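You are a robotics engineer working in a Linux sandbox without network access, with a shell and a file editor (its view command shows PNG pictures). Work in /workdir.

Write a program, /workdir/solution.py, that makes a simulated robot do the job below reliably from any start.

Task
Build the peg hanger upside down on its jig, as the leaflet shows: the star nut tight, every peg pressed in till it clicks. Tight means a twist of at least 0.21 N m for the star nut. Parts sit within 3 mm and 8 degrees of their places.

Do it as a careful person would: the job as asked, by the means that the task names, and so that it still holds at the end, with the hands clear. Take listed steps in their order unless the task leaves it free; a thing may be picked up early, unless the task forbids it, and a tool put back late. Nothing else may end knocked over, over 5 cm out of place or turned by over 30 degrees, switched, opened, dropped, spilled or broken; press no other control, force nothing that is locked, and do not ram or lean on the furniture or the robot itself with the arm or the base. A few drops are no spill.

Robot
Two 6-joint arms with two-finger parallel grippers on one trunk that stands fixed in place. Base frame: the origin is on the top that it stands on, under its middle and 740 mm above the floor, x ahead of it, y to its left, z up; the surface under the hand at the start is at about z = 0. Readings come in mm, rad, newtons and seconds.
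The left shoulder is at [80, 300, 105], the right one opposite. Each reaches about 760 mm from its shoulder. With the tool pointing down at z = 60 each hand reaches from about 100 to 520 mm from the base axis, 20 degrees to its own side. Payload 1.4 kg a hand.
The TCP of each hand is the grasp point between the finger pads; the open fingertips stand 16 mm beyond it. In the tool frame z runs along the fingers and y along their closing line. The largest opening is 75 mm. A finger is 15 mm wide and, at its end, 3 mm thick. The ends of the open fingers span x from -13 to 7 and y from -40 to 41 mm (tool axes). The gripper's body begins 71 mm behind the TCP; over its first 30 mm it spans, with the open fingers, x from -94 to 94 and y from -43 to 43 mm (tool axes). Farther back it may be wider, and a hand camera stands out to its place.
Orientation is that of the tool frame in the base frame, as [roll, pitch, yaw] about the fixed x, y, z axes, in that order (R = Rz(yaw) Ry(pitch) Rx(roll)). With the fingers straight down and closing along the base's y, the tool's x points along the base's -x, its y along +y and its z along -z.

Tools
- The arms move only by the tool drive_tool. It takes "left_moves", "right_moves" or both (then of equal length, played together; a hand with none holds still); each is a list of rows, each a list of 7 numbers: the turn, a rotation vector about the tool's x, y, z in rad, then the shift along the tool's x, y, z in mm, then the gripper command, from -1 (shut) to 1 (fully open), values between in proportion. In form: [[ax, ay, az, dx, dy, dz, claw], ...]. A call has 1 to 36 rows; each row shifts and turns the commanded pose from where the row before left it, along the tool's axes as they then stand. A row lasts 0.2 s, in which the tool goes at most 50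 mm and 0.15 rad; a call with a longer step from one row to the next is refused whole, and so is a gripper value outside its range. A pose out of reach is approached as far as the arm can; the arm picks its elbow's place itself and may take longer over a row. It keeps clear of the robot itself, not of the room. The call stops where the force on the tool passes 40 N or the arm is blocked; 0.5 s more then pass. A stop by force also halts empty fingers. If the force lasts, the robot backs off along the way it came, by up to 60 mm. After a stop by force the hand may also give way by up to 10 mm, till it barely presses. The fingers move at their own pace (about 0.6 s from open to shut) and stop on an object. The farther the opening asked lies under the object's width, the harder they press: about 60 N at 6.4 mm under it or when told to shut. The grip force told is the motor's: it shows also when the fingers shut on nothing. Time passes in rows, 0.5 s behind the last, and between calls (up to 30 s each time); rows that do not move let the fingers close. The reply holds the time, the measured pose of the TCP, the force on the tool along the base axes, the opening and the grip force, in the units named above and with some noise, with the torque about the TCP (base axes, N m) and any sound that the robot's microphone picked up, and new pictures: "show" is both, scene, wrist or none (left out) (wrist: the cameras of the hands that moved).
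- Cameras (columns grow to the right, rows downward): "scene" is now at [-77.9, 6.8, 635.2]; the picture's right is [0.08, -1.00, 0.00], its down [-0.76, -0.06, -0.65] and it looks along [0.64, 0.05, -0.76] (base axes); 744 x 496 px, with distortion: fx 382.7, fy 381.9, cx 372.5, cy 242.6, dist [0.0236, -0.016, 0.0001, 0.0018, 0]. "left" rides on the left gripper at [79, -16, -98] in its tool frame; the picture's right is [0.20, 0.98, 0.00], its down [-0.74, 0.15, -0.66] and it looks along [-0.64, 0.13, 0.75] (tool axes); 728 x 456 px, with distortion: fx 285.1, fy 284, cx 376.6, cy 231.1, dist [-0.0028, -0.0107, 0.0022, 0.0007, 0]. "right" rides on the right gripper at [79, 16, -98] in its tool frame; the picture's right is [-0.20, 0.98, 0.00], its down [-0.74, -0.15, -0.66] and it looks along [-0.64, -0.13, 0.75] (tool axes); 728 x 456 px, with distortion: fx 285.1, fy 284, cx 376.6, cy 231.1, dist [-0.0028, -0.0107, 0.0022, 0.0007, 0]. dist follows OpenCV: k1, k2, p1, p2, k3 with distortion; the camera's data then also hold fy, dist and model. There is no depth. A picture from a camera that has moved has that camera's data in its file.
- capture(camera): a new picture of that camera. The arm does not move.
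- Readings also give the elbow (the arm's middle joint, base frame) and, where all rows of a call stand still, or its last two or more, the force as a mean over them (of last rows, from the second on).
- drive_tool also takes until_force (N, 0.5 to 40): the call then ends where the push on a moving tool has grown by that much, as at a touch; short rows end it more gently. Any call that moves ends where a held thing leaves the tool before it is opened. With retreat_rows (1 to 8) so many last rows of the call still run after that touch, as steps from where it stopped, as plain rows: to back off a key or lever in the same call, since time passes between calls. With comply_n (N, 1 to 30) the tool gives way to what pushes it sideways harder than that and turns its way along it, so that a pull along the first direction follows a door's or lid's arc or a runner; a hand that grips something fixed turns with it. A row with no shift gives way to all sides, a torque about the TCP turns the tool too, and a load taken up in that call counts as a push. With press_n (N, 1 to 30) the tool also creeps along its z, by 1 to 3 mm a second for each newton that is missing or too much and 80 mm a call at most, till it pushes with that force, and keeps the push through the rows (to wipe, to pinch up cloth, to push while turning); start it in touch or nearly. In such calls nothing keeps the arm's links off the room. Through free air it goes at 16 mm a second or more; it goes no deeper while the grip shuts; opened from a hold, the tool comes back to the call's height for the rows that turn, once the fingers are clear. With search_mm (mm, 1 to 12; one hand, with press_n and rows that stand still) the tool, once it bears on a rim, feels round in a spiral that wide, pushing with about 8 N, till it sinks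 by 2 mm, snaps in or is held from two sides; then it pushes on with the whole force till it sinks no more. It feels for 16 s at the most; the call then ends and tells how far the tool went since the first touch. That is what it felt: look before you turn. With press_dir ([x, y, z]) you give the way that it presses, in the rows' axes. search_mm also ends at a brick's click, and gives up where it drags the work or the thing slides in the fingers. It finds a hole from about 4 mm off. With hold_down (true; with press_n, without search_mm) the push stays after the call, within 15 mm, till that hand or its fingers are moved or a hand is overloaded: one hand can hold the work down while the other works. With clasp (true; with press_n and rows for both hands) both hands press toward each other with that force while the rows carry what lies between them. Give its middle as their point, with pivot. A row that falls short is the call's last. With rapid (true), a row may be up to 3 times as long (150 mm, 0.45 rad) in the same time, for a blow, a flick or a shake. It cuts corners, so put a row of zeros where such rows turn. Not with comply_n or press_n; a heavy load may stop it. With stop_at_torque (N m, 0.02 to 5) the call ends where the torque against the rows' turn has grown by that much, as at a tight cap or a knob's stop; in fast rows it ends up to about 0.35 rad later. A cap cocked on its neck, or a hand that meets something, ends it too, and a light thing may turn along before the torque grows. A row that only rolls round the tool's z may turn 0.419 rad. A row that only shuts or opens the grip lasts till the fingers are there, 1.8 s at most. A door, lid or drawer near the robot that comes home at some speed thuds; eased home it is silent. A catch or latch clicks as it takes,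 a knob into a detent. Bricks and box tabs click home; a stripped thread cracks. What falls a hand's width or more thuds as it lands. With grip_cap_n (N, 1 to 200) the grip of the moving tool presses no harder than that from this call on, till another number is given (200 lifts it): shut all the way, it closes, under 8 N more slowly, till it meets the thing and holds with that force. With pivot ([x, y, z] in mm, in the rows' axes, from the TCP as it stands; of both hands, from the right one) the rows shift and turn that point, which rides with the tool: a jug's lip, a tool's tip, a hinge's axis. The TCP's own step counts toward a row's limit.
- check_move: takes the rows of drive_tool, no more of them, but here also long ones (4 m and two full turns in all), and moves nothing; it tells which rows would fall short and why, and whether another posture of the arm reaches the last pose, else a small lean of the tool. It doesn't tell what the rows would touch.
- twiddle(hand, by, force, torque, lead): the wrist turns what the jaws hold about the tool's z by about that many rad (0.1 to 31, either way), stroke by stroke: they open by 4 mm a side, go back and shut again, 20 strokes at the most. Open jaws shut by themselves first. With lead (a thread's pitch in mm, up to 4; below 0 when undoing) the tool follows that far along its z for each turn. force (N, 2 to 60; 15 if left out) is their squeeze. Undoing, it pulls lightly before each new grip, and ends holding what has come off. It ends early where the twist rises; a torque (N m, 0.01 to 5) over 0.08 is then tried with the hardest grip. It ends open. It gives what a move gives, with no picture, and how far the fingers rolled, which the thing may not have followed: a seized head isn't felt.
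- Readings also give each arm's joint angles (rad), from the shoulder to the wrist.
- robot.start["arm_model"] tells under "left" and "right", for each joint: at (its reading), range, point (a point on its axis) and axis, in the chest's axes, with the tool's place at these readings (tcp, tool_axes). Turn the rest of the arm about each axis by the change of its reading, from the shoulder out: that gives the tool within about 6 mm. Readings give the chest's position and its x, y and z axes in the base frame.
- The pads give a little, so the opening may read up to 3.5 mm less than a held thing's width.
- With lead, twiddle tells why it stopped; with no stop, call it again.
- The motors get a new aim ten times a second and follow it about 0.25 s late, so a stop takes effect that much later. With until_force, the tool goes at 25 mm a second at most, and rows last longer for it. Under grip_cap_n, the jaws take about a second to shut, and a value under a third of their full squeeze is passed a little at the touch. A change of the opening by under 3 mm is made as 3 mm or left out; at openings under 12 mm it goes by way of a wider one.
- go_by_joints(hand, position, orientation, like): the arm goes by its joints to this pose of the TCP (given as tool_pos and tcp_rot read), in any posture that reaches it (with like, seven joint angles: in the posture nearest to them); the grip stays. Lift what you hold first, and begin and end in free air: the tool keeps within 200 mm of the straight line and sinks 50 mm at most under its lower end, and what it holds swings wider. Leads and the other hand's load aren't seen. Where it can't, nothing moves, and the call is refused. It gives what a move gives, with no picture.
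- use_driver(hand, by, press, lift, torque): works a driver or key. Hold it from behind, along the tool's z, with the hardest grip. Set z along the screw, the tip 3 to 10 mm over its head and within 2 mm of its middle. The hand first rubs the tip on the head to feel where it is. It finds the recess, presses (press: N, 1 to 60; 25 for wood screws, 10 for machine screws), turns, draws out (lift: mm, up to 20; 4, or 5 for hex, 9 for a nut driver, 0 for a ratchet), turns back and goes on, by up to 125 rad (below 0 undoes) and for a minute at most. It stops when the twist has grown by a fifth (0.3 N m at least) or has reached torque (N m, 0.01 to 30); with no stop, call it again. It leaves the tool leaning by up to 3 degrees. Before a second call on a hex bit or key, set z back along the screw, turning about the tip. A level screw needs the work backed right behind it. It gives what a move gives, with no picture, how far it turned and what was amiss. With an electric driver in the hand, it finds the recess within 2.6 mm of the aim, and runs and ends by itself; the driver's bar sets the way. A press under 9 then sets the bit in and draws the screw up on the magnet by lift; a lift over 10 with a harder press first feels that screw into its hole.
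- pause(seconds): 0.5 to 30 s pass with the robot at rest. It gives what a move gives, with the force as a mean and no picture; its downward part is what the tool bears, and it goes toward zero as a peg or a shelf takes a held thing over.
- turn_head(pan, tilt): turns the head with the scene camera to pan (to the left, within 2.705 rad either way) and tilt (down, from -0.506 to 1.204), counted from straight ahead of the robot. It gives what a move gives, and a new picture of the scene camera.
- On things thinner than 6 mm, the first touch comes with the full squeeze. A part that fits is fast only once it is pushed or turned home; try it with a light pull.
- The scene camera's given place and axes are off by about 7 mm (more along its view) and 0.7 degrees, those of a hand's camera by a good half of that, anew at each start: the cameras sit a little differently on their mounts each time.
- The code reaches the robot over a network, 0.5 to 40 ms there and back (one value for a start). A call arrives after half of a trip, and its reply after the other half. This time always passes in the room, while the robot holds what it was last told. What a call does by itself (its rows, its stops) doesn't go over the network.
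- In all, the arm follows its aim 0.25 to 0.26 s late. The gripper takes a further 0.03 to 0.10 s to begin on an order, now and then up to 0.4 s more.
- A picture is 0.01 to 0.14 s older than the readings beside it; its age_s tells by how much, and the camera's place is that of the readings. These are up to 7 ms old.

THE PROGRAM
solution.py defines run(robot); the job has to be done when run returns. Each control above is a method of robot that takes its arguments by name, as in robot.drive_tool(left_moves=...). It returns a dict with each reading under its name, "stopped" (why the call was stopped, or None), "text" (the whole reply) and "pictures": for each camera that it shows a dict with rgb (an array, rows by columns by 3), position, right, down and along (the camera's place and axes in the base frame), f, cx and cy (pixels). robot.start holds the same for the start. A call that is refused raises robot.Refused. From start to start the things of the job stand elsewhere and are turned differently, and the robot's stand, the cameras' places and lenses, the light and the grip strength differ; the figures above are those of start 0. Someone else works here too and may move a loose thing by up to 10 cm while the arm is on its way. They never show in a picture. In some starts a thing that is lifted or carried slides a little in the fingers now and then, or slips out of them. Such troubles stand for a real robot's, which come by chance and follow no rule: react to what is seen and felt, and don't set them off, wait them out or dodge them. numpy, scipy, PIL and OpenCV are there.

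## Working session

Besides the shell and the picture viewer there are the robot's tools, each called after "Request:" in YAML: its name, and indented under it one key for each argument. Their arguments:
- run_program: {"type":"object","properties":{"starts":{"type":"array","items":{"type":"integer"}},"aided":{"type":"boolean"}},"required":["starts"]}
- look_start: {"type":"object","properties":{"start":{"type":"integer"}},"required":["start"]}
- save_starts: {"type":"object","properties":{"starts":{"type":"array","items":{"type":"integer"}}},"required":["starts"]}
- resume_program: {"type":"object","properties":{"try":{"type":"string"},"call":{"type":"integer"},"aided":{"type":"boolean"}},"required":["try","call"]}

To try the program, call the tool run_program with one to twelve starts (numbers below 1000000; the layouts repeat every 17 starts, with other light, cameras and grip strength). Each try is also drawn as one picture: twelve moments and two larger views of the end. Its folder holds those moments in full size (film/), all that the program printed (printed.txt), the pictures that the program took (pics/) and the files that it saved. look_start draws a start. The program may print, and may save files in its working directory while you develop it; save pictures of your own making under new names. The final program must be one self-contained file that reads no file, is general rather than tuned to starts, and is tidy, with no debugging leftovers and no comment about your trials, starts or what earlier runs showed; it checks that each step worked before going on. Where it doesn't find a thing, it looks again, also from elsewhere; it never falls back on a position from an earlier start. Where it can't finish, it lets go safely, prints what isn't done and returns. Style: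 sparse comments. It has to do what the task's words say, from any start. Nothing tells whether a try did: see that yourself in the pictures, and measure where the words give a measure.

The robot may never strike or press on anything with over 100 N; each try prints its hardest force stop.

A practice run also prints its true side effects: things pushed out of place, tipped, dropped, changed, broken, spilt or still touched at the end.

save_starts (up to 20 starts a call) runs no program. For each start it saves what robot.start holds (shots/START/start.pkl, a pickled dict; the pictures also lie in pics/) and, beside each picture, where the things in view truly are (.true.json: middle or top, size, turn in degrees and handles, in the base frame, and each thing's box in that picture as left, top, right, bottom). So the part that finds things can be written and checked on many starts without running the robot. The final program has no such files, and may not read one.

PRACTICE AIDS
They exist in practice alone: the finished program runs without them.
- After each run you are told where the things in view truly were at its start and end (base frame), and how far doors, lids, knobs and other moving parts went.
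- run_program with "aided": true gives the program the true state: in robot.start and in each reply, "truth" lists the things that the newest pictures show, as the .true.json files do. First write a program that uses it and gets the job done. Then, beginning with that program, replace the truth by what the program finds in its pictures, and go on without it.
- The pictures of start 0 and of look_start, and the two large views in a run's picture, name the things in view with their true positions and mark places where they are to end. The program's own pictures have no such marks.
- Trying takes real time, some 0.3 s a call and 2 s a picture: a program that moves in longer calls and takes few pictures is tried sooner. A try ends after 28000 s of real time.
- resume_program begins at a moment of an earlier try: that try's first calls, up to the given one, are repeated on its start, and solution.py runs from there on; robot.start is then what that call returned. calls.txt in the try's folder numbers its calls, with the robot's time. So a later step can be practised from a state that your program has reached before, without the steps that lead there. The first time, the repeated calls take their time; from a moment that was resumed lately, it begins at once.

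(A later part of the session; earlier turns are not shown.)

```bash
cd /workdir && cat src/f_eyes.py
```

```text
# ---------------------------------------------------------------- keeping track of the table

def slack_of(T, shift, height, tilt, turn):
    """The covariance, in its own axes, of a pose that may be off by so much sideways, upward, in tilt and in yaw."""
    R = np.kron(np.eye(2), T[:3, :3].T)
    return R @ np.diag([shift, shift, height, tilt, tilt, turn]) ** 2 @ R.T


def body_of(thing):
    if thing.state == 'fixed':
        return Body(thing.shape, thing.resting)
    if thing.state == 'placed':
        slacks = dict(hub=(.7, .05, .001, .02), bar=(.7, .2, .002, .02), disc=(.7, .3, .005, .01), nut=(.7, .5, .01, .15))
        slack = slacks.get(thing.kind, (.6, .5, .02, .05))
    else:
        slack = (6, 3, .1, .15) if thing.fell else (5, .2, .02, .2) if thing.kind in PEG_HEIGHT else (6, .15, .002, .15)
    return Body(thing.shape, thing.resting, slack_of(thing.resting, *slack))


def turned_round(thing):
    """The other poses that look much like the thing's from afar."""
    if thing.kind == 'bar' or 1 < tilt_of(thing.T) < 2:
        return [pose(thing.middle * [2, 2, 0], rz(np.pi)) @ thing.T]
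    turns = dict(nut=(20, 40), disc=(), stand=()).get(thing.kind, (90,))
    return [thing.T @ upright(0, 0, 0, turn * DEG) for turn in turns]


def refitted(view, thing, poses, blockers):
    """The thing's body as fitted from each of some rough poses, the best first."""
    like, results = copy.copy(thing), []
    for like.T in poses:
        trials = [body_of(like)]
        if thing.state == 'loose' and thing.kind != 'stand':
            trials.append(body_of(like))
            centre_on_colour(view, trials[1])
        for body in trials:
            fit(view, [body], (14, 8, 4, 3), blockers, steady=True)
        results.append(max(trials, key=lambda body: body.support))
    return sorted(results, key=lambda body: -body.support)


PEG_CORE = np.array([(0, 0, 5), (4, 4, 15), (-4, 4, 15), (4, -4, 15), (-4, -4, 15), (0, 0, 30), (0, 0, 43)])


class Bench:
    """The arms, the things on the table, and the looking that keeps both known."""

    def __init__(self, robot):
        self.link, self.calibration = Link(robot), Calibration()
        self.arms = [Arm(self.link, self.calibration, hand) for hand in HANDS]
        self.things, self.holes, self.table, self.busy = [], [], None, None

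    def all(self, kind, state=None):
        return [t for t in self.things if t.kind == kind and state in (None, t.state)]

    def standing(self, *but):
        return [t for t in self.things if t.state not in ('held', 'lost') and t not in but]

    def other(self, arm):
        return self.arms[1 - self.arms.index(arm)]

    def obstacles(self, arm, *but):
        return Obstacles(self.standing(*but), self.other(arm).balls())

    @property
    def hub(self):
        return self.all('hub')[0].T

    @property
    def jig(self):
        return self.all('jig')[0].T

    def on_table(self, point, margin=10.):
        """Whether a point lies among the places where things have stood."""
        return np.max(self.table @ [point[0], point[1], 1]) < margin

    def go(self, arm, q):
        if q is None:
            raise Trouble('out of reach')
        if arm.cut_short:
            arm.sync()
        arm.follow(*route(arm, q, self.obstacles(arm)))

    def park(self, arm):
        heading = SIDE[arm.hand] * 25 * DEG
        q = inverse(arm.hand, pose(BASE[arm.hand] + rz(heading) @ [240, 0, 250], pointing(heading, 30 * DEG)))
        if np.abs(q - arm.q).max() > 0.15:
            self.go(arm, q)

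    def take_turn(self, arm):
        self.park(self.other(arm))

    # -------- the head's camera

    def scene_view(self, picture):
        view = View(picture)
        view.expect(view.T, np.diag([10, 10, 14, .015, .015, .015]) ** 2)
        for arm in self.arms:
            view.hide_balls(arm.balls())
        return view

    def scene_views(self):
        for pan, tilt in ((0, .87), (.5, .87), (-.5, .87), (0, 1.15), (1., .95), (-1., .95)):
            yield self.scene_view(self.link.call('turn_head', pan=pan, tilt=tilt)['pictures']['scene'])

    def hub_in(self, view, near, within, yaws):
        """The pose of the hub, as the view's camera is thought to stand, and the better pose of the camera."""
        given, best = view.T, (0, None, None)
        plates = search(view, view.colour('teal'), SHAPES['disc'], pose(UP * (PLATE_Z - 8)), near, within, 3, [0.])
        for T, yaw in itertools.product(plates, yaws):
            hub = upright(*T[:2, 3], 0, yaw)
            bodies = [Body(SHAPES[kind], hub) for kind in ('hub', 'jig')]
            up, middle = given[2, :3], apply(inv(given), hub[:3, 3])
            level = np.array([np.r_[6 * given[0, :3], 0, 0, 0], np.r_[6 * given[1, :3], 0, 0, 0], .12 * np.r_[np.cross(middle, up), up]])
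            trial = copy.copy(view)
            trial.expect(given, level.T @ level + view.spread)
            score = fit(trial, bodies, (8, 4, 3) if middle[2] > 450 else (20, 12, 6, 3))
            if score > best[0] and bodies[0].found(30) and bodies[1].support > .4:
                best = score, hub, trial.T
        return best[1:]

    def find_jig(self):
        for view in itertools.chain([self.scene_view(self.link.reply['pictures']['scene'])], self.scene_views()):
            hub, camera = self.hub_in(view, np.array([330, 0]), 420, np.arange(0, 90, 10) * DEG)
            if hub is not None:
                seen = view.T @ inv(camera) @ hub
                seen = upright(*apply(seen, UP * PLATE_Z)[:2], 0, yaw_of(seen))
                self.things = [Thing('hub', seen, 'fixed'), Thing('jig', seen, 'fixed')]
                view.T = seen @ inv(hub) @ camera
                return self.find_leaflet(view)
        raise Trouble('the hub and its jig are not to be seen')

    def find_leaflet(self, view):
        inside = [(0, y, z) for y in np.linspace(-195, 195, 7) for z in np.linspace(15, 282, 5)]
        outside = [(0, y, z) for y in np.linspace(-200, 200, 7) for z in (-20, 317)]
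        outside += [(0, y, z) for y in (-230, 230) for z in np.linspace(10, 290, 6)]
        grid = np.array(list(itertools.product(np.arange(-48, 401., 16), np.arange(-400, 401., 16), [0])))
        places, yaws = grid[norm(grid) > 140] + self.hub[:3, 3], np.arange(-85, 86, 5) * DEG
        scores = pattern_scores(view, view.colour('white'), apply(SHEET, inside), apply(SHEET, outside), places, yaws)
        for T, _ in best_places(scores, places, yaws, 50, 1, .25):
            body = Body(SHAPES['leaflet'], T, slack_of(T, 10, .3, .002, .05))
            fit(view, [body], blockers=[Body(SHAPES['jig'], self.hub)], steady=True)
            self.things = [t for t in self.things if t.kind != 'leaflet'] + [Thing('leaflet', body.T, 'fixed')]

    def align_scene(self, view):
        fit(view, [Body(t.shape, t.T) for t in self.things if t.state == 'placed' or t.kind in ('hub', 'jig')], (12, 6, 3))

    def spot(self, view, kind, count, near, within, rests=(np.eye(4),)):
        """Up to count parts of a kind that the view shows and that are not known yet."""
        shape, found, obstacles = SHAPES[kind], [], Obstacles(self.standing())
        known = [Body(t.shape, t.T) for t in self.standing()]
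        taken = view.covered_by([b for b in known if b.shape.colour == shape.colour and b.shape is not SHAPES['leaflet']], 1)
        image = np.maximum(view.colour(shape.colour) * ~taken, UNSEEN * view.covered_by(known))
        for rest in rests:
            yaws = np.arange(0, 360 if kind == 'bar' or abs(rest[2, 2]) < .9 else 1, 5) * DEG
            for T in search(view, image, shape, rest, near, within, count + 4, yaws):
                guess = Thing(kind, T)
                under = np.r_[guess.middle[:2], apply(T, shape.corners)[:, 2].min() - 3, 0]
                for T in [T] + turned_round(guess) if obstacles.gaps(under[None]).min() < 4 else []:
                    body = Body(shape, T, slack_of(T, 6, .15, .002, .15))
                    if kind != 'bar':
                        centre_on_colour(view, body)
                    fit(view, [body], (8, 4, 3), known, steady=True)
                    if body.found(10):
                        found.append(body)
        kept = []
        for body in sorted(found, key=lambda b: -b.support * b.seen ** .3):
            thing = Thing(kind, body.T)
            thing.level = 0.
            balls = moved_balls(body.T, shape.balls[shape.balls[:, 2] > 0] * [1, 1, 1, 0])
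            if len(kept) < count and Obstacles([t for t in self.standing() + kept if t.kind != 'jig']).gaps(balls).min() > -1:
                kept.append(thing)
        return kept

    def find_stand(self, view):
        """The stand and its nine pegs, from the grid of the pegs' colours."""
        colours = np.max([view.colour(c) for c in PEG_HEIGHT], 0) * ~view.covered_by([body_of(t) for t in self.all('leaflet')], 3)
        places = coloured_places(view, colours, STAND_TOP + 25, 3., self.hub[:3, 3], 520)
        inside = np.vstack([hole + PEG_CORE - UP * (STAND_TOP + 25) for hole in STAND_HOLES])
        yaws = np.arange(0, 90, 2) * DEG
        if not len(places):
            return
        scores = pattern_scores(view, colours, inside, np.zeros((0, 3)), places, yaws)
        for T, _ in best_places(scores, places, yaws, 20, 1, .7):
            stand = Thing('stand', shifted(T, -UP * T[2, 3]))
            poses = [stand.T @ pose(hole) for hole in STAND_HOLES]
            axes = view.project(np.array([apply(P, np.outer(np.linspace(12, 44, 9), UP)) for P in poses]))
            kinds = ['yellow'] * 4 + ['red'] * 4 + ['green']
            match = np.array([sample(view.colour(kind), axes).mean(1) for kind in kinds])
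            if view.shows(axes).mean() > .7:
                pairs = list(zip(*linear_sum_assignment(-match)))
                self.things += [stand] + [Thing(kinds[i], poses[j]) for i, j in pairs]
                self.holes = [(STEM_RADIUS[kinds[i]], STAND_HOLES[j]) for i, j in pairs]

    def follow_stand(self, view):
        """Finds the stand again by the pegs that are left in it."""
        stand = self.all('stand')[0]
        pegs = [t for t in self.things if t.kind in PEG_HEIGHT and t.state in ('loose', 'lost') and not t.fell]
        free = ~view.covered_by([body_of(t) for t in self.things if t.kind == 'leaflet' or t.base], 3)
        places, turns = grid_round(stand.T[:3, 3], 141, 3, 0), np.arange(-48, 49, 3) * DEG
        yaws = yaw_of(stand.T) + turns
        scores = np.mean([pattern_scores(view, view.colour(peg.kind) * free, apply(inv(stand.T) @ peg.T, PEG_CORE), np.zeros((0, 3)),
                                         places, yaws) for peg in pegs], 0) - .4 * np.abs(turns)
        for T, _ in best_places(scores, places, yaws, 20, 1, .7):
            move = T @ inv(stand.T)
            for thing in pegs + [stand]:
                thing.T, thing.state, thing.checked = move @ thing.T, 'loose', False
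            return True
        return False

    def survey(self):
        wanted = {kind: count for kind, count in COUNT.items() if kind not in PEG_HEIGHT}
        for number, view in enumerate(self.scene_views()):
            self.align_scene(view)
            if number == 0:
                self.find_leaflet(view)
            if not self.all('stand'):
                self.find_stand(view)
            for kind, count in wanted.items():
                if len(self.all(kind)) < count:
                    self.things += self.spot(view, kind, count - len(self.all(kind)), self.hub[:3, 3], 600)
            if self.all('stand') and all(len(self.all(kind)) == count for kind, count in wanted.items()):
                break
        if not self.all('stand'):
            raise Trouble('the stand with the pegs is not to be seen')
        self.table = ConvexHull([t.middle[:2] for t in self.things] + [base[:2] for base in BASE.values()]).equations
        for kind, count in wanted.items():
            likely = np.mean([t.middle for t in self.all(kind) or self.all('hub')], 0)
            self.things += [Thing(kind, upright(*likely[:2]), 'lost') for _ in range(count - len(self.all(kind)))]

    # -------- the hands' cameras

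    def learn(self, J, view):
        x, y, yaw = self.calibration.learn(J, offset(view.expected, view.T), view.cov)
        if self.things:
            middle = pose(self.jig[:3, 3])
            for thing in self.things:
                thing.T = middle @ upright(x, y, 0, yaw) @ inv(middle) @ thing.T

    def fit_fingers(self, arm, view):
        """Finds the camera's seat from the outline of the open fingers."""
        J, best = self.calibration.seat_slopes(arm.hand), (0, None)
        spread = self.calibration.spread(J)
        for guess in itertools.product(*[(0, -5, 5) if spread[0, 0] > 4 else (0,)] * 2, [0]):
            trial = copy.copy(view)
            trial.expect(arm.mount, spread)
            trial.T = nudged(trial.T, np.r_[guess, 0, 0, 0])
            bodies = [Body(FINGERS[side], pose((0, side * arm.gap / 2, 0))) for side in FINGERS]
            score = fit(trial, bodies, (14, 8, 4, 3))
            if score > best[0] and min(b.support for b in bodies) > .65:
                best = score, trial
        if best[1]:
            best[1].cov = np.linalg.inv(np.linalg.inv(spread) * .8 + np.linalg.inv(best[1].cov) * .2)
            self.learn(J, best[1])

    def hand_view(self, arm, fingers=False):
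        view = View(self.link.call('capture', camera=arm.hand)['pictures'][arm.hand])
        self.calibration.moved_to(arm.hand, arm.reading)
        if fingers:
            self.fit_fingers(arm, view)
        view.slopes = self.calibration.camera_slopes(arm.hand, arm.reading, arm.T @ arm.mount, self.jig[:3, 3])
        view.expect(arm.T @ arm.mount, self.calibration.spread(view.slopes))
        view.hidden = view.covered_by(arm.fingers(), 3)
        view.hidden[-45:] = True
        return view

    def calibrate(self, arm):
        """Looks at the hub from several sides."""
        self.take_turn(arm)
        arm.open(Arm.WIDEST)
        good = 0
        for swing, distance in ((0, 230), (45, 185), (-45, 185), (20, 270), (-20, 200), (0, 300)):
            _, q = viewpoint(arm, apply(self.hub, UP * PLATE_Z), self.obstacles(arm), distance, swing * DEG, 35)
            if q is None:
                continue
            self.go(arm, q)
            view = self.hand_view(arm, fingers=True)
            if not good:
                hub, camera = self.hub_in(view, self.hub[:3, 3], 70, yaw_of(self.hub) + np.array([0, -.06, .06]))
                if hub is None:
                    continue
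                view.T = self.hub @ inv(hub) @ camera
            bodies = [Body(t.shape, t.T) for t in self.things if t.kind in ('hub', 'jig')]
            fit(view, bodies, (16, 8, 4, 3) if good else (4, 3), self.blockers(view, 'hub', 'jig'))
            if bodies[0].found() and bodies[1].found():
                self.learn(view.slopes, view)
                good += 1
            if good == 3:
                break
        if not good:
            raise Trouble(f'the {arm.hand} hand does not see the hub')

    def in_view(self, view):
        near = []
        for thing in self.standing():
            X = apply(inv(view.T) @ thing.T, thing.shape.points[::25])
            if thing.kind != 'leaflet' and np.any((X[:, 2] > 15) & (norm(X) < 420) & view.shows(view.pixels(X))):
                near.append(thing)
        return near

    def blockers(self, view, *but):
        return [Body(t.shape, t.T) for t in self.in_view(view) if t.kind not in but]

    def held_body(self, arm, hold, slack):
        """The held part as a body; the slack is given in the tool's axes."""
        R = np.kron(np.eye(2), hold[:3, :3].T)
        body = Body(arm.held.shape, inv(arm.mount) @ hold, R @ np.diag(slack) ** 2 @ R.T, held=True)
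        x, _, z = apply(hold, body.shape.points).T
        body.weight = body.weight * np.where((z < 0) & (x < 12), .25, 1)  # in the fingers' shadow
        return body

    def look(self, arm, hold_slack=None):
        """Takes a picture with the hand and brings up to date what it shows. Returns the view and each thing's body."""
        view = self.hand_view(arm)
        bodies = {thing: body_of(thing) for thing in self.in_view(view)}
        if arm.held:
            bodies[arm.held] = self.held_body(arm, arm.hold, hold_slack or [1, .5, 1, .015, .03, .015])
        for thing, body in bodies.items():
            if thing.state == 'loose' and not thing.checked:
                bodies[thing] = self.tell_apart(view, thing, [b for b in bodies.values() if b is not body])
        if not bodies:
            return view, bodies
        fit(view, list(bodies.values()), (9, 5, 3))
        good = [body for body in bodies.values() if body.found(4)]
        if not good:
            return view, bodies
        fit(view, good, (3,), [body for body in bodies.values() if body not in good])
        self.learn(view.slopes, view)
        follow = arm.T @ arm.mount @ inv(view.T)
        for thing, body in bodies.items():
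            if body.found() and body.held:
                arm.hold = arm.mount @ body.T
            elif body.found(25) and body.slack is not None:
                thing.T = follow @ body.T
            elif body.seen > 40 and body.slack is not None and not body.held:
                bodies[thing] = self.look_harder(view, thing, [b for b in bodies.values() if b is not body])
                thing.T = follow @ bodies[thing].T if bodies[thing].found() else thing.T
        for peg in self.things:
            if peg.base:
                peg.T = peg.base[0].T @ peg.base[1]
        return view, bodies

    def look_harder(self, view, thing, blockers):
        """The body of a thing that may have been nudged or turned a little."""
        turns = (-.05, .05, 0) if thing.kind == 'bar' else (-.3, .3, 0) if thing.kind in PEG_HEIGHT else (0,)
        best = refitted(view, thing, [thing.resting @ upright(0, 0, 0, turn) for turn in turns], blockers)[0]
        best.support *= best.support > .62
        return best

    def tell_apart(self, view, thing, blockers):
        """The body of a thing in whichever of its like poses fits the view best."""
        trials = refitted(view, thing, [thing.T] + turned_round(thing), blockers)
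        lead = trials[0].support - trials[-1].support
        thing.checked = trials[0].found(60) and (thing.kind in ('disc', 'nut', 'stand') or lead > 0.03)
        return trials[0]
```

```bash
cd /workdir && cat src/d_arm.py; cat dev/trace.py; cat dev/full.py; cat dev/mock.py
```

```text
# ---------------------------------------------------------------- keeping clear

FINGER_BALLS = np.array([(x, y, z, r) for z, xs, y, r in (
    (12.5, (-8, -2.5, 3), 1.5, 3), (5, (-12, -5, 2), 2, 3.5), (-3, (-18, -9, 1), 3, 4), (-13, (-27, -18, -9, 0), 4, 5),
    (-25, (-36, -19, -2), 7, 7), (-38, (-46, -25, -4), 10, 9), (-55, (-62, -35, -7), 13, 12),
    (-70, (-80, -44, -10), 12, 15)) for x in xs], float)
PALM_BALLS = np.array([(x, y, -90, 22) for x in (-68, -20) for y in (-28, 0, 28)]
                      + [(-44, 0, -120, 36), (-44, 0, -160, 36), (-85, 0, -105, 25)], float)
CAMERA_BALL = np.array([87., -17.5, -108])


def moved_balls(T, balls):
    return np.c_[apply(T, balls[:, :3]), balls[:, 3]]


def hand_balls(hand, gap):
    """Balls that cover the gripper and its camera, in the tool's axes; the fingers come first."""
    finger = FINGER_BALLS + [0, gap / 2, 0, 0]
    camera, root = CAMERA_BALL * [1, SIDE[hand], 1], np.array([-44., 0, -135])
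    stalk = [(*(camera + k * (root - camera)), 8) for k in (.18, .3, .42, .54, .66)]
    return np.vstack([finger, finger * [1, -1, 1, 1], PALM_BALLS, [(*camera, 19)], stalk])


def arm_balls(hand, q, on_tool):
    points, axes, T = chain(hand, q)
    links = [(*(points[4] + 75 * axes[4] + k * (points[3] - points[4])), 48) for k in (-.3, .3)]
    links += [(*(points[i] + k * (points[i - 1] - points[i])), 44) for i, count in ((4, 2), (3, 5))
              for k in np.arange(count) / count]
    return np.vstack([moved_balls(T, on_tool), links])


def upper_arm_balls(hand, q):
    points = chain(hand, q)[0]
    return np.array([(*(points[1] + k * (points[2] - points[1])), 52) for k in np.linspace(-.25, 1, 8)])


def fold_gap(hand, q):
    """How far the hand's camera and the heel of its gripper are from its own upper arm."""
    points, _, T = chain(hand, q)
    link, X = points[2] - points[1], apply(T, [CAMERA_BALL * [1, SIDE[hand], 1], (-80, 28, -80), (-80, -28, -80)]) - points[1]
    return np.min(norm(X - np.outer(np.clip(X @ link / UPPER ** 2, 0, 1), link)) - [71, 55, 55])


class Obstacles:
    """Tells how far balls are from each of a list of things, and (last) from the table and the robot."""

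    def __init__(self, things, balls=()):
        groups = [[(thing.T @ T, size) for T, size in thing.shape.blocks] for thing in things]
        groups.append([(pose((0, 0, -500)), (5000, 5000, 500, 0)), (pose((-30, 0, 350)), (70, 70, 350, 70))]
                      + [(pose(base + 70 * UP), (58, 58, 70, 58)) for base in BASE.values()]
                      + [(pose(ball[:3]), (ball[3],) * 4) for ball in balls])
        self.starts = np.cumsum([0] + [len(group) for group in groups[:-1]])
        self.frames = np.array([inv(T)[:3] for group in groups for T, _ in group])
        self.sizes = np.array([size for group in groups for _, size in group], float)

    def gaps(self, balls):
        X = np.abs(self.frames[:, :, :3] @ balls[:, :3].T + self.frames[:, :, 3:])
        half_x, half_y, half_z, corner = self.sizes.T[:, :, None]
        dx, dy, dz = X[:, 0] - half_x + corner, X[:, 1] - half_y + corner, X[:, 2] - half_z
        level = np.hypot(np.maximum(dx, 0), np.maximum(dy, 0)) + np.minimum(np.maximum(dx, dy), 0) - corner
        gap = np.hypot(np.maximum(level, 0), np.maximum(dz, 0)) + np.minimum(np.maximum(level, dz), 0)
        return np.minimum.reduceat((gap - balls[:, 3]).min(1), self.starts)


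# ---------------------------------------------------------------- calibration

class Calibration:
    """A Kalman filter for what lies between readings and truth. For each arm: the joints' offsets, their sag,
    their play (which changes as the arm moves) and the camera's seat; and a level shift of all that is on the table."""
    PLAY = np.array([2, 2.5, 2.5, 3, 3, 3]) * 1e-3
    SPREAD = np.r_[np.array([.8, .9, .9, 3, 2, 2]) * DEG, 0, 1.5e-5, 2e-5, 4e-5, 4e-5, 4e-5, PLAY, 4, 4, 7, [.5 * DEG] * 3]
    FIRST = {'left': 0, 'right': 24}

    def __init__(self):
        self.x = np.zeros(51)
        self.P = np.diag(np.r_[self.SPREAD, self.SPREAD, 9, 9, 1.2 * DEG] ** 2)
        self.last = {}

    def slopes(self, hand, q):
        levers = jacobian(hand, q, apply(forward(hand, q), [-35, 0, -100]))[2] + [0, 250, 220, 40, 0, 0]
        return np.hstack([np.eye(6), np.diag(levers), np.eye(6)])

    def joint_errors(self, hand, q):
        k = self.FIRST[hand]
        return self.slopes(hand, q) @ self.x[k:k + 18]

    def seat(self, hand):
        k = self.FIRST[hand]
        return self.x[k + 18:k + 24]

    def moved_to(self, hand, q):
        keep = np.exp(-norm(q - self.last.get(hand, q)) / 0.6 - 0.03)
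        self.last[hand] = q
        play = self.FIRST[hand] + np.arange(12, 18)
        self.x[play] *= keep
        self.P[play] *= keep
        self.P[:, play] *= keep
        self.P[play, play] += (1 - keep ** 2) * self.PLAY ** 2

    def seat_slopes(self, hand):
        J = np.zeros((6, 51))
        J[:, self.FIRST[hand] + 18:self.FIRST[hand] + 24] = np.eye(6)
        return J

    def camera_slopes(self, hand, q, camera, centre):
        """How the state moves the camera, in its own axes, against the things on the table."""
        J, own = self.seat_slopes(hand), np.kron(np.eye(2), camera[:3, :3].T)
        k = self.FIRST[hand]
        J[:, k:k + 18] = own @ jacobian(hand, q, camera[:3, 3]) @ self.slopes(hand, q)
        J[:, 48:] = -own @ np.array([np.eye(6)[0], np.eye(6)[1], np.r_[np.cross(UP, camera[:3, 3] - centre), UP]]).T
        return J

    def spread(self, J):
        return J @ self.P @ J.T + np.diag([.15] * 3 + [.03 * DEG] * 3) ** 2

    def learn(self, J, change, cov):
        """Takes in a fit that began with the spread of J, moved the camera by change and left it cov.
        Returns the level shift (x, y, yaw) that is due for the things on the table."""
        before = self.spread(J)
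        gain = self.P @ J.T @ np.linalg.inv(before)
        self.x += gain @ change
        self.P -= gain @ (before - cov) @ gain.T
        shift, self.x[48:] = self.x[48:].copy(), 0
        return shift


# ---------------------------------------------------------------- moving an arm

class Trouble(Exception):
    """A step did not go as planned."""


def read_pose(reply, hand):
    return pose(reply[hand + '_tool_pos'], Rotation.from_euler('xyz', reply[hand + '_tcp_rot']).as_matrix())


def fell_short(reply):
    return bool(reply['stopped']) or 'out of reach' in reply['text']


class Arm:
    """Moves one arm. Joint angles and poses are the true ones, as far as the calibration knows them."""
    WIDEST, MOST_LEAD = 75., np.array([4, 4, 5, .03, .03, .03])

    def __init__(self, link, calibration, hand):
        self.link, self.calibration, self.hand = link, calibration, hand
        self.aim = self.wanted = self.reading
        self.claw = 2 * min(self.gap / self.WIDEST, 1) - 1
        self.camera_seat = inv(read_pose(link.reply, hand)) @ View(link.reply['pictures'][hand]).T
        self.held = self.hold = None
        self.cut_short = False

    @property
    def reading(self):
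        return inverse(self.hand, read_pose(self.link.reply, self.hand))

    @property
    def q(self):
        return self.reading + self.calibration.joint_errors(self.hand, self.reading)

    @property
    def T(self):
        return self.pose_at(self.reading)

    def pose_at(self, reading):
        return forward(self.hand, reading + self.calibration.joint_errors(self.hand, reading))

    @property
    def gap(self):
        return self.link.reply[self.hand + '_finger_gap']

    @property
    def mount(self):
        return nudged(self.camera_seat, self.calibration.seat(self.hand))

    def as_read(self, q):
        return q - self.calibration.joint_errors(self.hand, q - self.calibration.joint_errors(self.hand, q))

    def room(self, q):
        """About how far these joint angles are from a limit, or from folding the arm into itself."""
        k = Calibration.FIRST[self.hand]
        room = joint_room(q - self.calibration.x[k:k + 6])
        return room if room < 0 else min(room, (fold_gap(self.hand, q) - 5) / 300)

    def on_tool(self, gap=None):
        balls = hand_balls(self.hand, self.gap if gap is None else gap)
        return balls if self.held is None else np.vstack([balls, moved_balls(self.hold, self.held.shape.balls)])

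    def balls(self):
        return np.vstack([arm_balls(self.hand, self.q, self.on_tool()), upper_arm_balls(self.hand, self.q)])

    def fingers(self):
        return [Body(FINGERS[side], inv(self.mount) @ pose((0, side * self.gap / 2, 0)), held=True) for side in FINGERS]

    def play(self, aims, **options):
        """Commands the joint readings in aims, one a row."""
        reply = self.link.reply
        for first in range(0, len(aims), 36):
            poses, rows = [forward(self.hand, self.aim)], []
            for q in aims[first:first + 36]:
                step = offset(poses[-1], forward(self.hand, q))
                step[:3] = step[:3].round(1)  # the robot takes shifts in tenths of a mm
                poses.append(nudged(poses[-1], step))
                rows.append([*np.roll(step, 3).tolist(), self.claw])
            reply = self.link.call('drive_tool', **{self.hand + '_moves': rows}, **options)
            short = re.search(r'out of reach\D*(\d+)', reply['text'])
            self.aim = self.wanted = self.reading if reply['stopped'] else inverse(self.hand, poses[int(short[1]) if short else -1])
            if fell_short(reply):
                self.cut_short = True
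                break
        if self.held and ('left the tool' in reply['text'] or self.gap < 5):
            part, self.held = self.held, None
            part.T, part.state, part.fell = self.T @ self.hold, 'lost', True
            raise Trouble(f'the {name_of(part.kind)} slipped out of the {self.hand} hand')
        return reply

    def rows_to(self, path, step):
        """Rows of at most step mm along a path of joint readings."""
        aims, last = [], self.aim
        for q in path:
            between = [forward(self.hand, last + k * (q - last)) for k in np.linspace(0, 1, 7)]
            moves = np.array([offset(A, B) for A, B in zip(between, between[1:])])
            count = int(6 * max(norm(moves[:, :3]).max() / step, norm(moves[:, 3:]).max() / min(.13, step / 120))) + 1
            aims += [last + (q - last) * (k + 1) / count for k in range(count)]
            last = q
        return aims

    def follow(self, path, step=35., **options):
        if any(q is None or joint_room(self.as_read(q)) < 0.003 for q in path):
            raise Trouble(f'out of the {self.hand} arm\'s reach')
        reply = self.play(self.rows_to(map(self.as_read, path), step), **options)
        if fell_short(reply):
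            raise Trouble(f'the {self.hand} arm was stopped on its way')
        return reply

    def straight(self, goal):
        start = self.T
        count = int(norm(goal[:3, 3] - start[:3, 3]) / 12) + 1
        return [inverse(self.hand, pose(start[:3, 3] + (goal - start)[:3, 3] * k, blend(start, goal, k)[:3, :3]))
                for k in np.arange(1, count + 1) / count]

    def slide(self, goal, step=12., **options):
        return self.follow(self.straight(goal), step, **options)

    def track(self, goal, gain=.6, upward=1.):
        """A small step to a goal. The command leads by more, the more the steps before fell short."""
        wanted, aimed, now = (forward(self.hand, q) for q in (self.wanted, self.aim, self.reading))
        lead = apart(wanted, aimed) + gain * apart(now, wanted) * [1, 1, upward, 1, 1, 1]
        lead = np.clip(lead, -self.MOST_LEAD, self.MOST_LEAD)
        reply = self.follow([inverse(self.hand, pose(goal[:3, 3] + lead[:3], rotmat(lead[3:]) @ goal[:3, :3]))], 8)
        self.wanted = self.as_read(inverse(self.hand, goal))
        return reply

    def settle(self, goal, tolerance, point=(0, 0, 0), tries=6):
        """Steps till the point (tool axes) lies within tolerance of its goal; half of a miss in height counts."""
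        for _ in range(tries):
            if norm((apply(self.T, point) - apply(goal, point)) * [1, 1, .5]) < tolerance:
                return True
            self.track(goal, .8)
        return False

    def open(self, gap):
        self.claw = float(np.clip(2 * gap / self.WIDEST - 1, -1, 1))
        return self.play([self.aim])

    def shut(self, force=200):
        self.claw = -1.
        return self.play([self.aim] * 2, grip_cap_n=force)

    def sync(self):
        """After a stop the robot's command is not known exactly; this sets it to where the hand is."""
        reading, reply = self.reading, self.link.reply
        self.link.call('go_by_joints', hand=self.hand, position=reply[self.hand + '_tool_pos'], orientation=reply[self.hand + '_tcp_rot'])
        self.aim, self.wanted, self.cut_short = reading, reading, False

    def lifted(self, q, z, inward=0.):
        """Joint angles with the TCP raised to z and drawn in; it leans and moves outward as far as that takes."""
        T, least = forward(self.hand, q), min(0.05, self.room(q) - 1e-6)
        out, rise = unit((T[:3, 3] - BASE[self.hand]) * [1, 1, 0]), max(z - T[2, 3], 0)
        for slope, pitch in itertools.product((0, .3, .6), np.arange(0, 70, 2) * DEG):
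            point = T[:3, 3] + UP * rise + out * (slope * rise - inward)
            higher = inverse(self.hand, pose(point, rotmat(np.cross(out, UP) * pitch) @ T[:3, :3]))
            if self.room(higher) > least:
                return higher
        return None


class Link:
    """The robot, and its newest readings."""

    def __init__(self, robot):
        self.robot, self.reply = robot, robot.start

    def call(self, tool, **arguments):
        try:
            reply = getattr(self.robot, tool)(**arguments)
        except self.robot.Refused as refusal:
            raise Trouble(f'{tool} was refused: {refusal}') from refusal
        if 'left_tool_pos' in reply:
            self.reply = reply
        return reply


# ======== development harness (not part of the final program) ========
import pickle, time, os, traceback
np.set_printoptions(suppress=True, linewidth=200, precision=1, floatmode='fixed')
LOG = open('trace.txt', 'w'); LOOKS = []; CALLS = []; T0 = time.time(); NCALL = [0]
def say(*a):
    print(f'[{NCALL[0]}]', *a, file=LOG, flush=True)
def _wrap(cls, name, before=None, after=None):
    f = getattr(cls, name)
    def g(self, *a, **k):
        if before: before(self, *a, **k)
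        r = f(self, *a, **k)
        if after: after(self, r, *a, **k)
        return r
    setattr(cls, name, g)
_call = Link.call
def _traced(self, tool, **kw):
    r = _call(self, tool, **kw); NCALL[0] += 1
    CALLS.append((tool, kw, {k: v for k, v in r.items() if k != 'pictures'}))
    extra = [l for l in r['text'].split('\n') if l and not re.match(r'(left|right)_|t:|chest|head|(left|right) joints', l)]
    if (extra and tool not in ('capture', 'turn_head')) or r['stopped']: say('   ', tool, r['stopped'], extra)
    return r
Link.call = _traced
def _after_look(self, r, arm, *a, **k):
    view, bodies = r
    say(f'look#{len(LOOKS)}', arm.hand[0], 'cam', offset(view.expected, view.T) * [1, 1, 1, 57, 57, 57],
        ' '.join(f"{t.kind[:2]}{'*' if b.held else ''}:{b.support:.2f}/{b.seen:.0f}" for t, b in bodies.items() if b.seen > 8))
    if arm.held in bodies:
        b = bodies[arm.held]; M = arm.mount
        A, B = M @ b.expected, M @ b.T
        say('      hold moved (tool axes)', B[:3, 3] - A[:3, 3], rotvec(B[:3, :3] @ A[:3, :3].T) * 57, 'part at', (inv(self.hub) @ arm.T @ arm.hold)[:3, 3], rotvec((inv(self.hub) @ arm.T @ arm.hold)[:3, :3]) * 57.3)
    LOOKS.append(dict(n=NCALL[0], hand=arm.hand, rgb=view.rgb.astype(np.uint8), K=view.K, dist=view.dist, T=view.T, expected=view.expected, spread=view.spread, hidden=np.packbits(view.hidden),
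        bodies=[(t.kind, t.state, b.T, b.expected, b.slack, b.held, b.support, b.seen) for t, b in bodies.items()], mount=arm.mount, gap=arm.gap, hub=self.hub))
_wrap(Bench, 'look', after=_after_look)
def _after_settle(self, r, goal, tol, point=(0, 0, 0), *a, **k):
    say('   settle', r, 'miss', apply(self.T, point) - apply(goal, point), 'lag', (self.aim - self.reading) * 1000)
_wrap(Arm, 'settle', after=_after_settle)
def _after_track(self, r, goal, *a, **k):
    say('      track miss', apart(goal, self.T) * [1, 1, 1, 57, 57, 57], 'lead', apart(forward(self.hand, self.wanted), forward(self.hand, self.aim))[:3], 'F', np.array(r[self.hand + '_force']))
_wrap(Arm, 'track', after=_after_track)
_wrap(Arm, 'shut', after=lambda s, r, *a, **k: say('   . shut', s.gap, r[s.hand + '_grasp_force']))
def _cal(s, r, arm):
    k = Calibration.FIRST[arm.hand]; x = s.calibration.x
    say('calibrated', arm.hand, x[k:k + 6] * 57.3, x[k + 18:k + 24] * [1, 1, 1, 57, 57, 57], 'hub', s.hub[:2, 3], round(yaw_of(s.hub) * 57.3, 1))
_wrap(Bench, 'calibrate', after=_cal)
def _where(t): return f'{t.kind}{t.T[:3, 3].round().astype(int).tolist()}{yaw_of(t.T) * 57.3:.0f}' + (f'/tilt{tilt_of(t.T) * 57.3:.0f}' if tilt_of(t.T) > .05 else '')
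_wrap(Bench, 'survey', after=lambda s, r: say('survey', *[_where(t) + '?' * (t.state == 'lost') for t in s.things]))
_wrap(Job, 'pick', before=lambda s, arm, part, g: say('PICK', arm.hand, _where(part), 'lean', round(g.lean * 57.3), 'w', g.width, 'at', g.T[:3, 3], 'heading', round(yaw_of(pose(R=g.T[:3, :3] @ FLIP)) * 57.3), f'real {time.time() - T0:.0f}'))
for _n in ('seek', 'make_way', 'drag', 'straighten'):
    _wrap(Job, _n, before=lambda s, part, *a, _n=_n: say(_n.upper(), _where(part), 'fell' * part.fell), after=lambda s, r, part, *a, _n=_n: say(_n, 'ends', r, _where(part)))
_wrap(Job, 'inspect', after=lambda s, r, part: say('   . inspect', r, _where(part)))
_wrap(Job, 'follow_stand', after=lambda s, r, v: say('follow_stand', r, _where(s.all('stand')[0])))
_wrap(Job, 'put_down', before=lambda s, arm, T: say('PUT DOWN', T[:3, 3], round(yaw_of(T) * 57.3), round(tilt_of(T) * 57.3)))
_wrap(Job, 'feel_in', after=lambda s, r, arm, T: say('   feel_in left', round(r, 1)))
_wrap(Spanner, 'stroke', after=lambda s, r, push: say('   . stroke', r, 'h', round(s.height, 1), 'twist', s.twist(s.job.link.reply), 'push', push))
_wrap(Spanner, '__init__', after=lambda s, r, job: say('SPANNER', s.arm.hand, round(s.lean * 57.3), round(s.first * 57.3), round(s.last * 57.3), 'h', round(s.height, 1)))
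_wrap(Spanner, 'screw', after=lambda s, r, h: assembly(s.job, f'screwed {r} {s.height:.1f}'))
_wrap(Spanner, 'square', after=lambda s, r: assembly(s.job, 'squared'))
_init = Trouble.__init__
def _trouble(self, *a): say('TROUBLE', *a); _init(self, *a)
Trouble.__init__ = _trouble
def _pack(job, v):
    if isinstance(v, Thing): return {'$thing': job.things.index(v)}
    if isinstance(v, Arm): return {'$arm': job.arms.index(v)}
    if isinstance(v, (list, tuple)): return type(v)(_pack(job, x) for x in v)
    return v
def _unpack(job, v):
    if isinstance(v, dict) and '$thing' in v: return job.things[v['$thing']]
    if isinstance(v, dict) and '$arm' in v: return job.arms[v['$arm']]
    if isinstance(v, (list, tuple)): return type(v)(_unpack(job, x) for x in v)
    return v
def checkpoint(job, name):
    P = lambda o, *but: {k: _pack(job, v) for k, v in vars(o).items() if k not in but}
    state = dict(things=[P(t, 'shape') for t in job.things], cal=vars(job.calibration), arms=[P(a, 'link', 'calibration') for a in job.arms], n=NCALL[0],
        rest=P(job, 'things', 'arms', 'link', 'calibration'), reply={k: v for k, v in job.link.reply.items() if k != 'pictures'})
    pickle.dump(state, open(f'cp_{NCALL[0]:04d}_{name}.pkl', 'wb'))
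def restore(robot, path, pause=True):
    state = pickle.load(open('/workdir/runs/' + path, 'rb'))
    class Fake: start = {**state['reply'], 'pictures': pickle.load(open('/workdir/shots/0/start.pkl', 'rb'))['pictures']}
    job = Job(Fake); job.link.robot = robot
    job.things = [Thing(d['kind'], d['T']) for d in state['things']]
    for o, d in [*zip(job.things, state['things']), *zip(job.arms, state['arms']), (job, state['rest'])]:
        vars(o).update({k: _unpack(job, v) for k, v in d.items()})
    vars(job.calibration).update(state['cal'])
    NCALL[0] = state['n']
    return job
def _before_advance(job):
    holder = any(a.held for a in job.arms)
    checkpoint(job, job.left_to_do()[0] + '_held' * holder)
_wrap(Job, 'advance', before=_before_advance)
def assembly(job, label=''):
    J = job.jig
    say('   ASSEMBLY', label, ' '.join(f"{t.kind[:2]}{(inv(J) @ t.T)[:3, 3] if t.kind not in PEG_HEIGHT else ''}{wrap(yaw_of(inv(J) @ t.T), np.pi / 2 if t.kind != 'nut' else np.pi / 3) * 57.3:.1f}" for t in job.things if t.state == 'placed'))
_wrap(Job, 'confirm', after=lambda s, r, arm, part, seat: say('   seated', part.kind, offset(seat, part.T) * [1, 1, 1, 57, 57, 57]))
_wrap(Job, 'finish', after=lambda s, r: (assembly(s, 'end'), checkpoint(s, 'end')) if s.things else None)
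def _tipoff(job, arm, T): return apply(arm.T, tip_of(arm)) - (T[:3, 3] + UP * (ENTRY[arm.held.kind] if arm.held.kind not in PEG_HEIGHT else 0))
_wrap(Job, 'dab', after=lambda s, r, arm, T: say('   . dab off', _tipoff(s, arm, T).round(2).tolist(), 'F', np.array(s.link.reply[arm.hand + '_force'])))
_wrap(Job, 'touch_beside', after=lambda s, r, arm, place: say('   . rim off', _tipoff(s, arm, place()).round(2).tolist()))
_wrap(Job, 'press', after=lambda s, r, arm, T, most: say('   PRESS', r, 'height', round(s.height(arm, T), 1)))
def run(robot):
    try:
        experiment(robot)
    except Exception:
        say(traceback.format_exc()); print(traceback.format_exc()[-1200:])
    finally:
        pickle.dump(LOOKS, open('looks.pkl', 'wb')); pickle.dump(CALLS, open('calls.pkl', 'wb')); say(f'real {time.time() - T0:.0f}')
def whole(job):
    try:
        job.build()
    finally:
        job.finish()
def experiment(robot):
    whole(Job(robot))
exec(open('/workdir/dev/lay.py').read())
class Mock:
    class Refused(Exception): pass
    def __init__(s,n):
        s.start=shot(n); s.r={k:v for k,v in s.start.items()}; s.T={h:read_pose(s.r,h) for h in HANDS}; s.width=0; s.n=0; s.rows=0; s.looks=0
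    def reply(s):
        s.n+=1; s.r=dict(s.r,text='',stopped=None)
        for h in HANDS: s.r[h+'_tool_pos']=s.T[h][:3,3].tolist(); s.r[h+'_tcp_rot']=Rotation.from_matrix(s.T[h][:3,:3]).as_euler('xyz').tolist()
        return s.r
    def drive_tool(s,**k):
        for h in HANDS:
            for row in k.get(h+'_moves',()):
                assert norm(np.array(row[3:6]))<=50 and norm(np.array(row[:3]))<=.15,row
                s.T[h]=nudged(s.T[h],np.r_[row[3:6],row[:3]]); s.rows+=1
                s.r[h+'_finger_gap']=s.width if row[6]<=-1 and 'grip_cap_n' in k else s.r[h+'_finger_gap'] if row[6]<=-1 else (row[6]+1)/2*75
        return s.reply()
    def pause(s,**k): return s.reply()
    def go_by_joints(s,**k): return s.reply()
class FB:
    support=1
    def found(s,*a): return True
VERB=os.environ.get('V')
class MJ(Job):
    def get_ready(s):
        s.H,s.things=layout(s.s); s.calibration.x[[3,27]]=-2.3*DEG
        if s.jit:
            rng=np.random.default_rng(s.jit); M=upright(*rng.normal(0,6,2),0,rng.normal(0,1)*DEG)
            for t in s.things: t.T=M@t.T
            for k in (0,24): s.calibration.x[k:k+6]+=rng.normal(0,1,6)*np.array([.6,.6,.6,1.5,1.5,1.5])*DEG
        s.all('stand')[0].state='loose'
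        for arm in s.arms: s.park(arm)
        s.table=ConvexHull([t.middle[:2] for t in s.things]+[b[:2] for b in BASE.values()]).equations
        s.calibrated=list(s.arms); s.all('hub')[0].state='placed'; s.log=[]
    def look(s,arm,hold_slack=None):
        s.link.robot.looks+=1
        for t in s.things:
            if norm((t.T-arm.T)[:2,3])<260: t.checked=True
        return None,{t:FB() for t in s.things}
    def pick(s,arm,part,g):
        s.link.robot.width=g.width-1.5; s.log.append(f'{part.kind[0]}{arm.hand[0].upper()}{g.lean/DEG:.0f}')
        if VERB: print('pick',s.log[-1],part.T[:3,3])
        super().pick(arm,part,g)
    def drag(s,part,onward):
        a=part.T; r=super().drag(part,onward); s.log.append(f'DRAG{r}{(part.T-a)[:2,3].round()}'); return r
    def put_down(s,arm,T): s.log.append(f'PUT{T[:3,3].round()}t{tilt_of(T)/DEG:.0f}'); super().put_down(arm,T)
    def feel_in(s,arm,T):
        s.hover(arm,T); s.dab(arm,T); arm.track(s.tool_for(arm,T,8.5 if arm.held.kind=='nut' else 0)); return s.height(arm,T)
    def find_mouth(s,arm,place):
        s.hover(arm,shifted(place(),[0,4,0])); s.hover(arm,place()); s.dab(arm,place()); return place()
    def press(s,arm,T,most): arm.track(s.tool_for(arm,T)); return True
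    def tighten(s):
        s.link.robot.width=32
        for b in s.all('bar'): b.T=b.T@upright(0,0,0,2*DEG)
        super().tighten()
_i=Spanner.__init__
def _init(s,job): _i(s,job); job.log.append(f'[{s.arm.hand[0].upper()}{s.lean/DEG:.0f} {(s.first-s.last)/DEG:.0f}]')
Spanner.__init__=_init
Spanner.twist=lambda s,r:1. if s.height<0 else .1
if __name__=='__main__':
  for n in sys.argv[1:]:
    n,jit=map(int,(n+':0').split(':')[:2])
    t0=time.time(); r=Mock(n); job=MJ(r); job.s=n; job.jit=jit
    job.build(); job.finish(); print(n,jit,' '.join(job.log),'calls',r.n,'rows',r.rows,'looks',r.looks,'cpu',round(time.time()-t0),flush=True)
```

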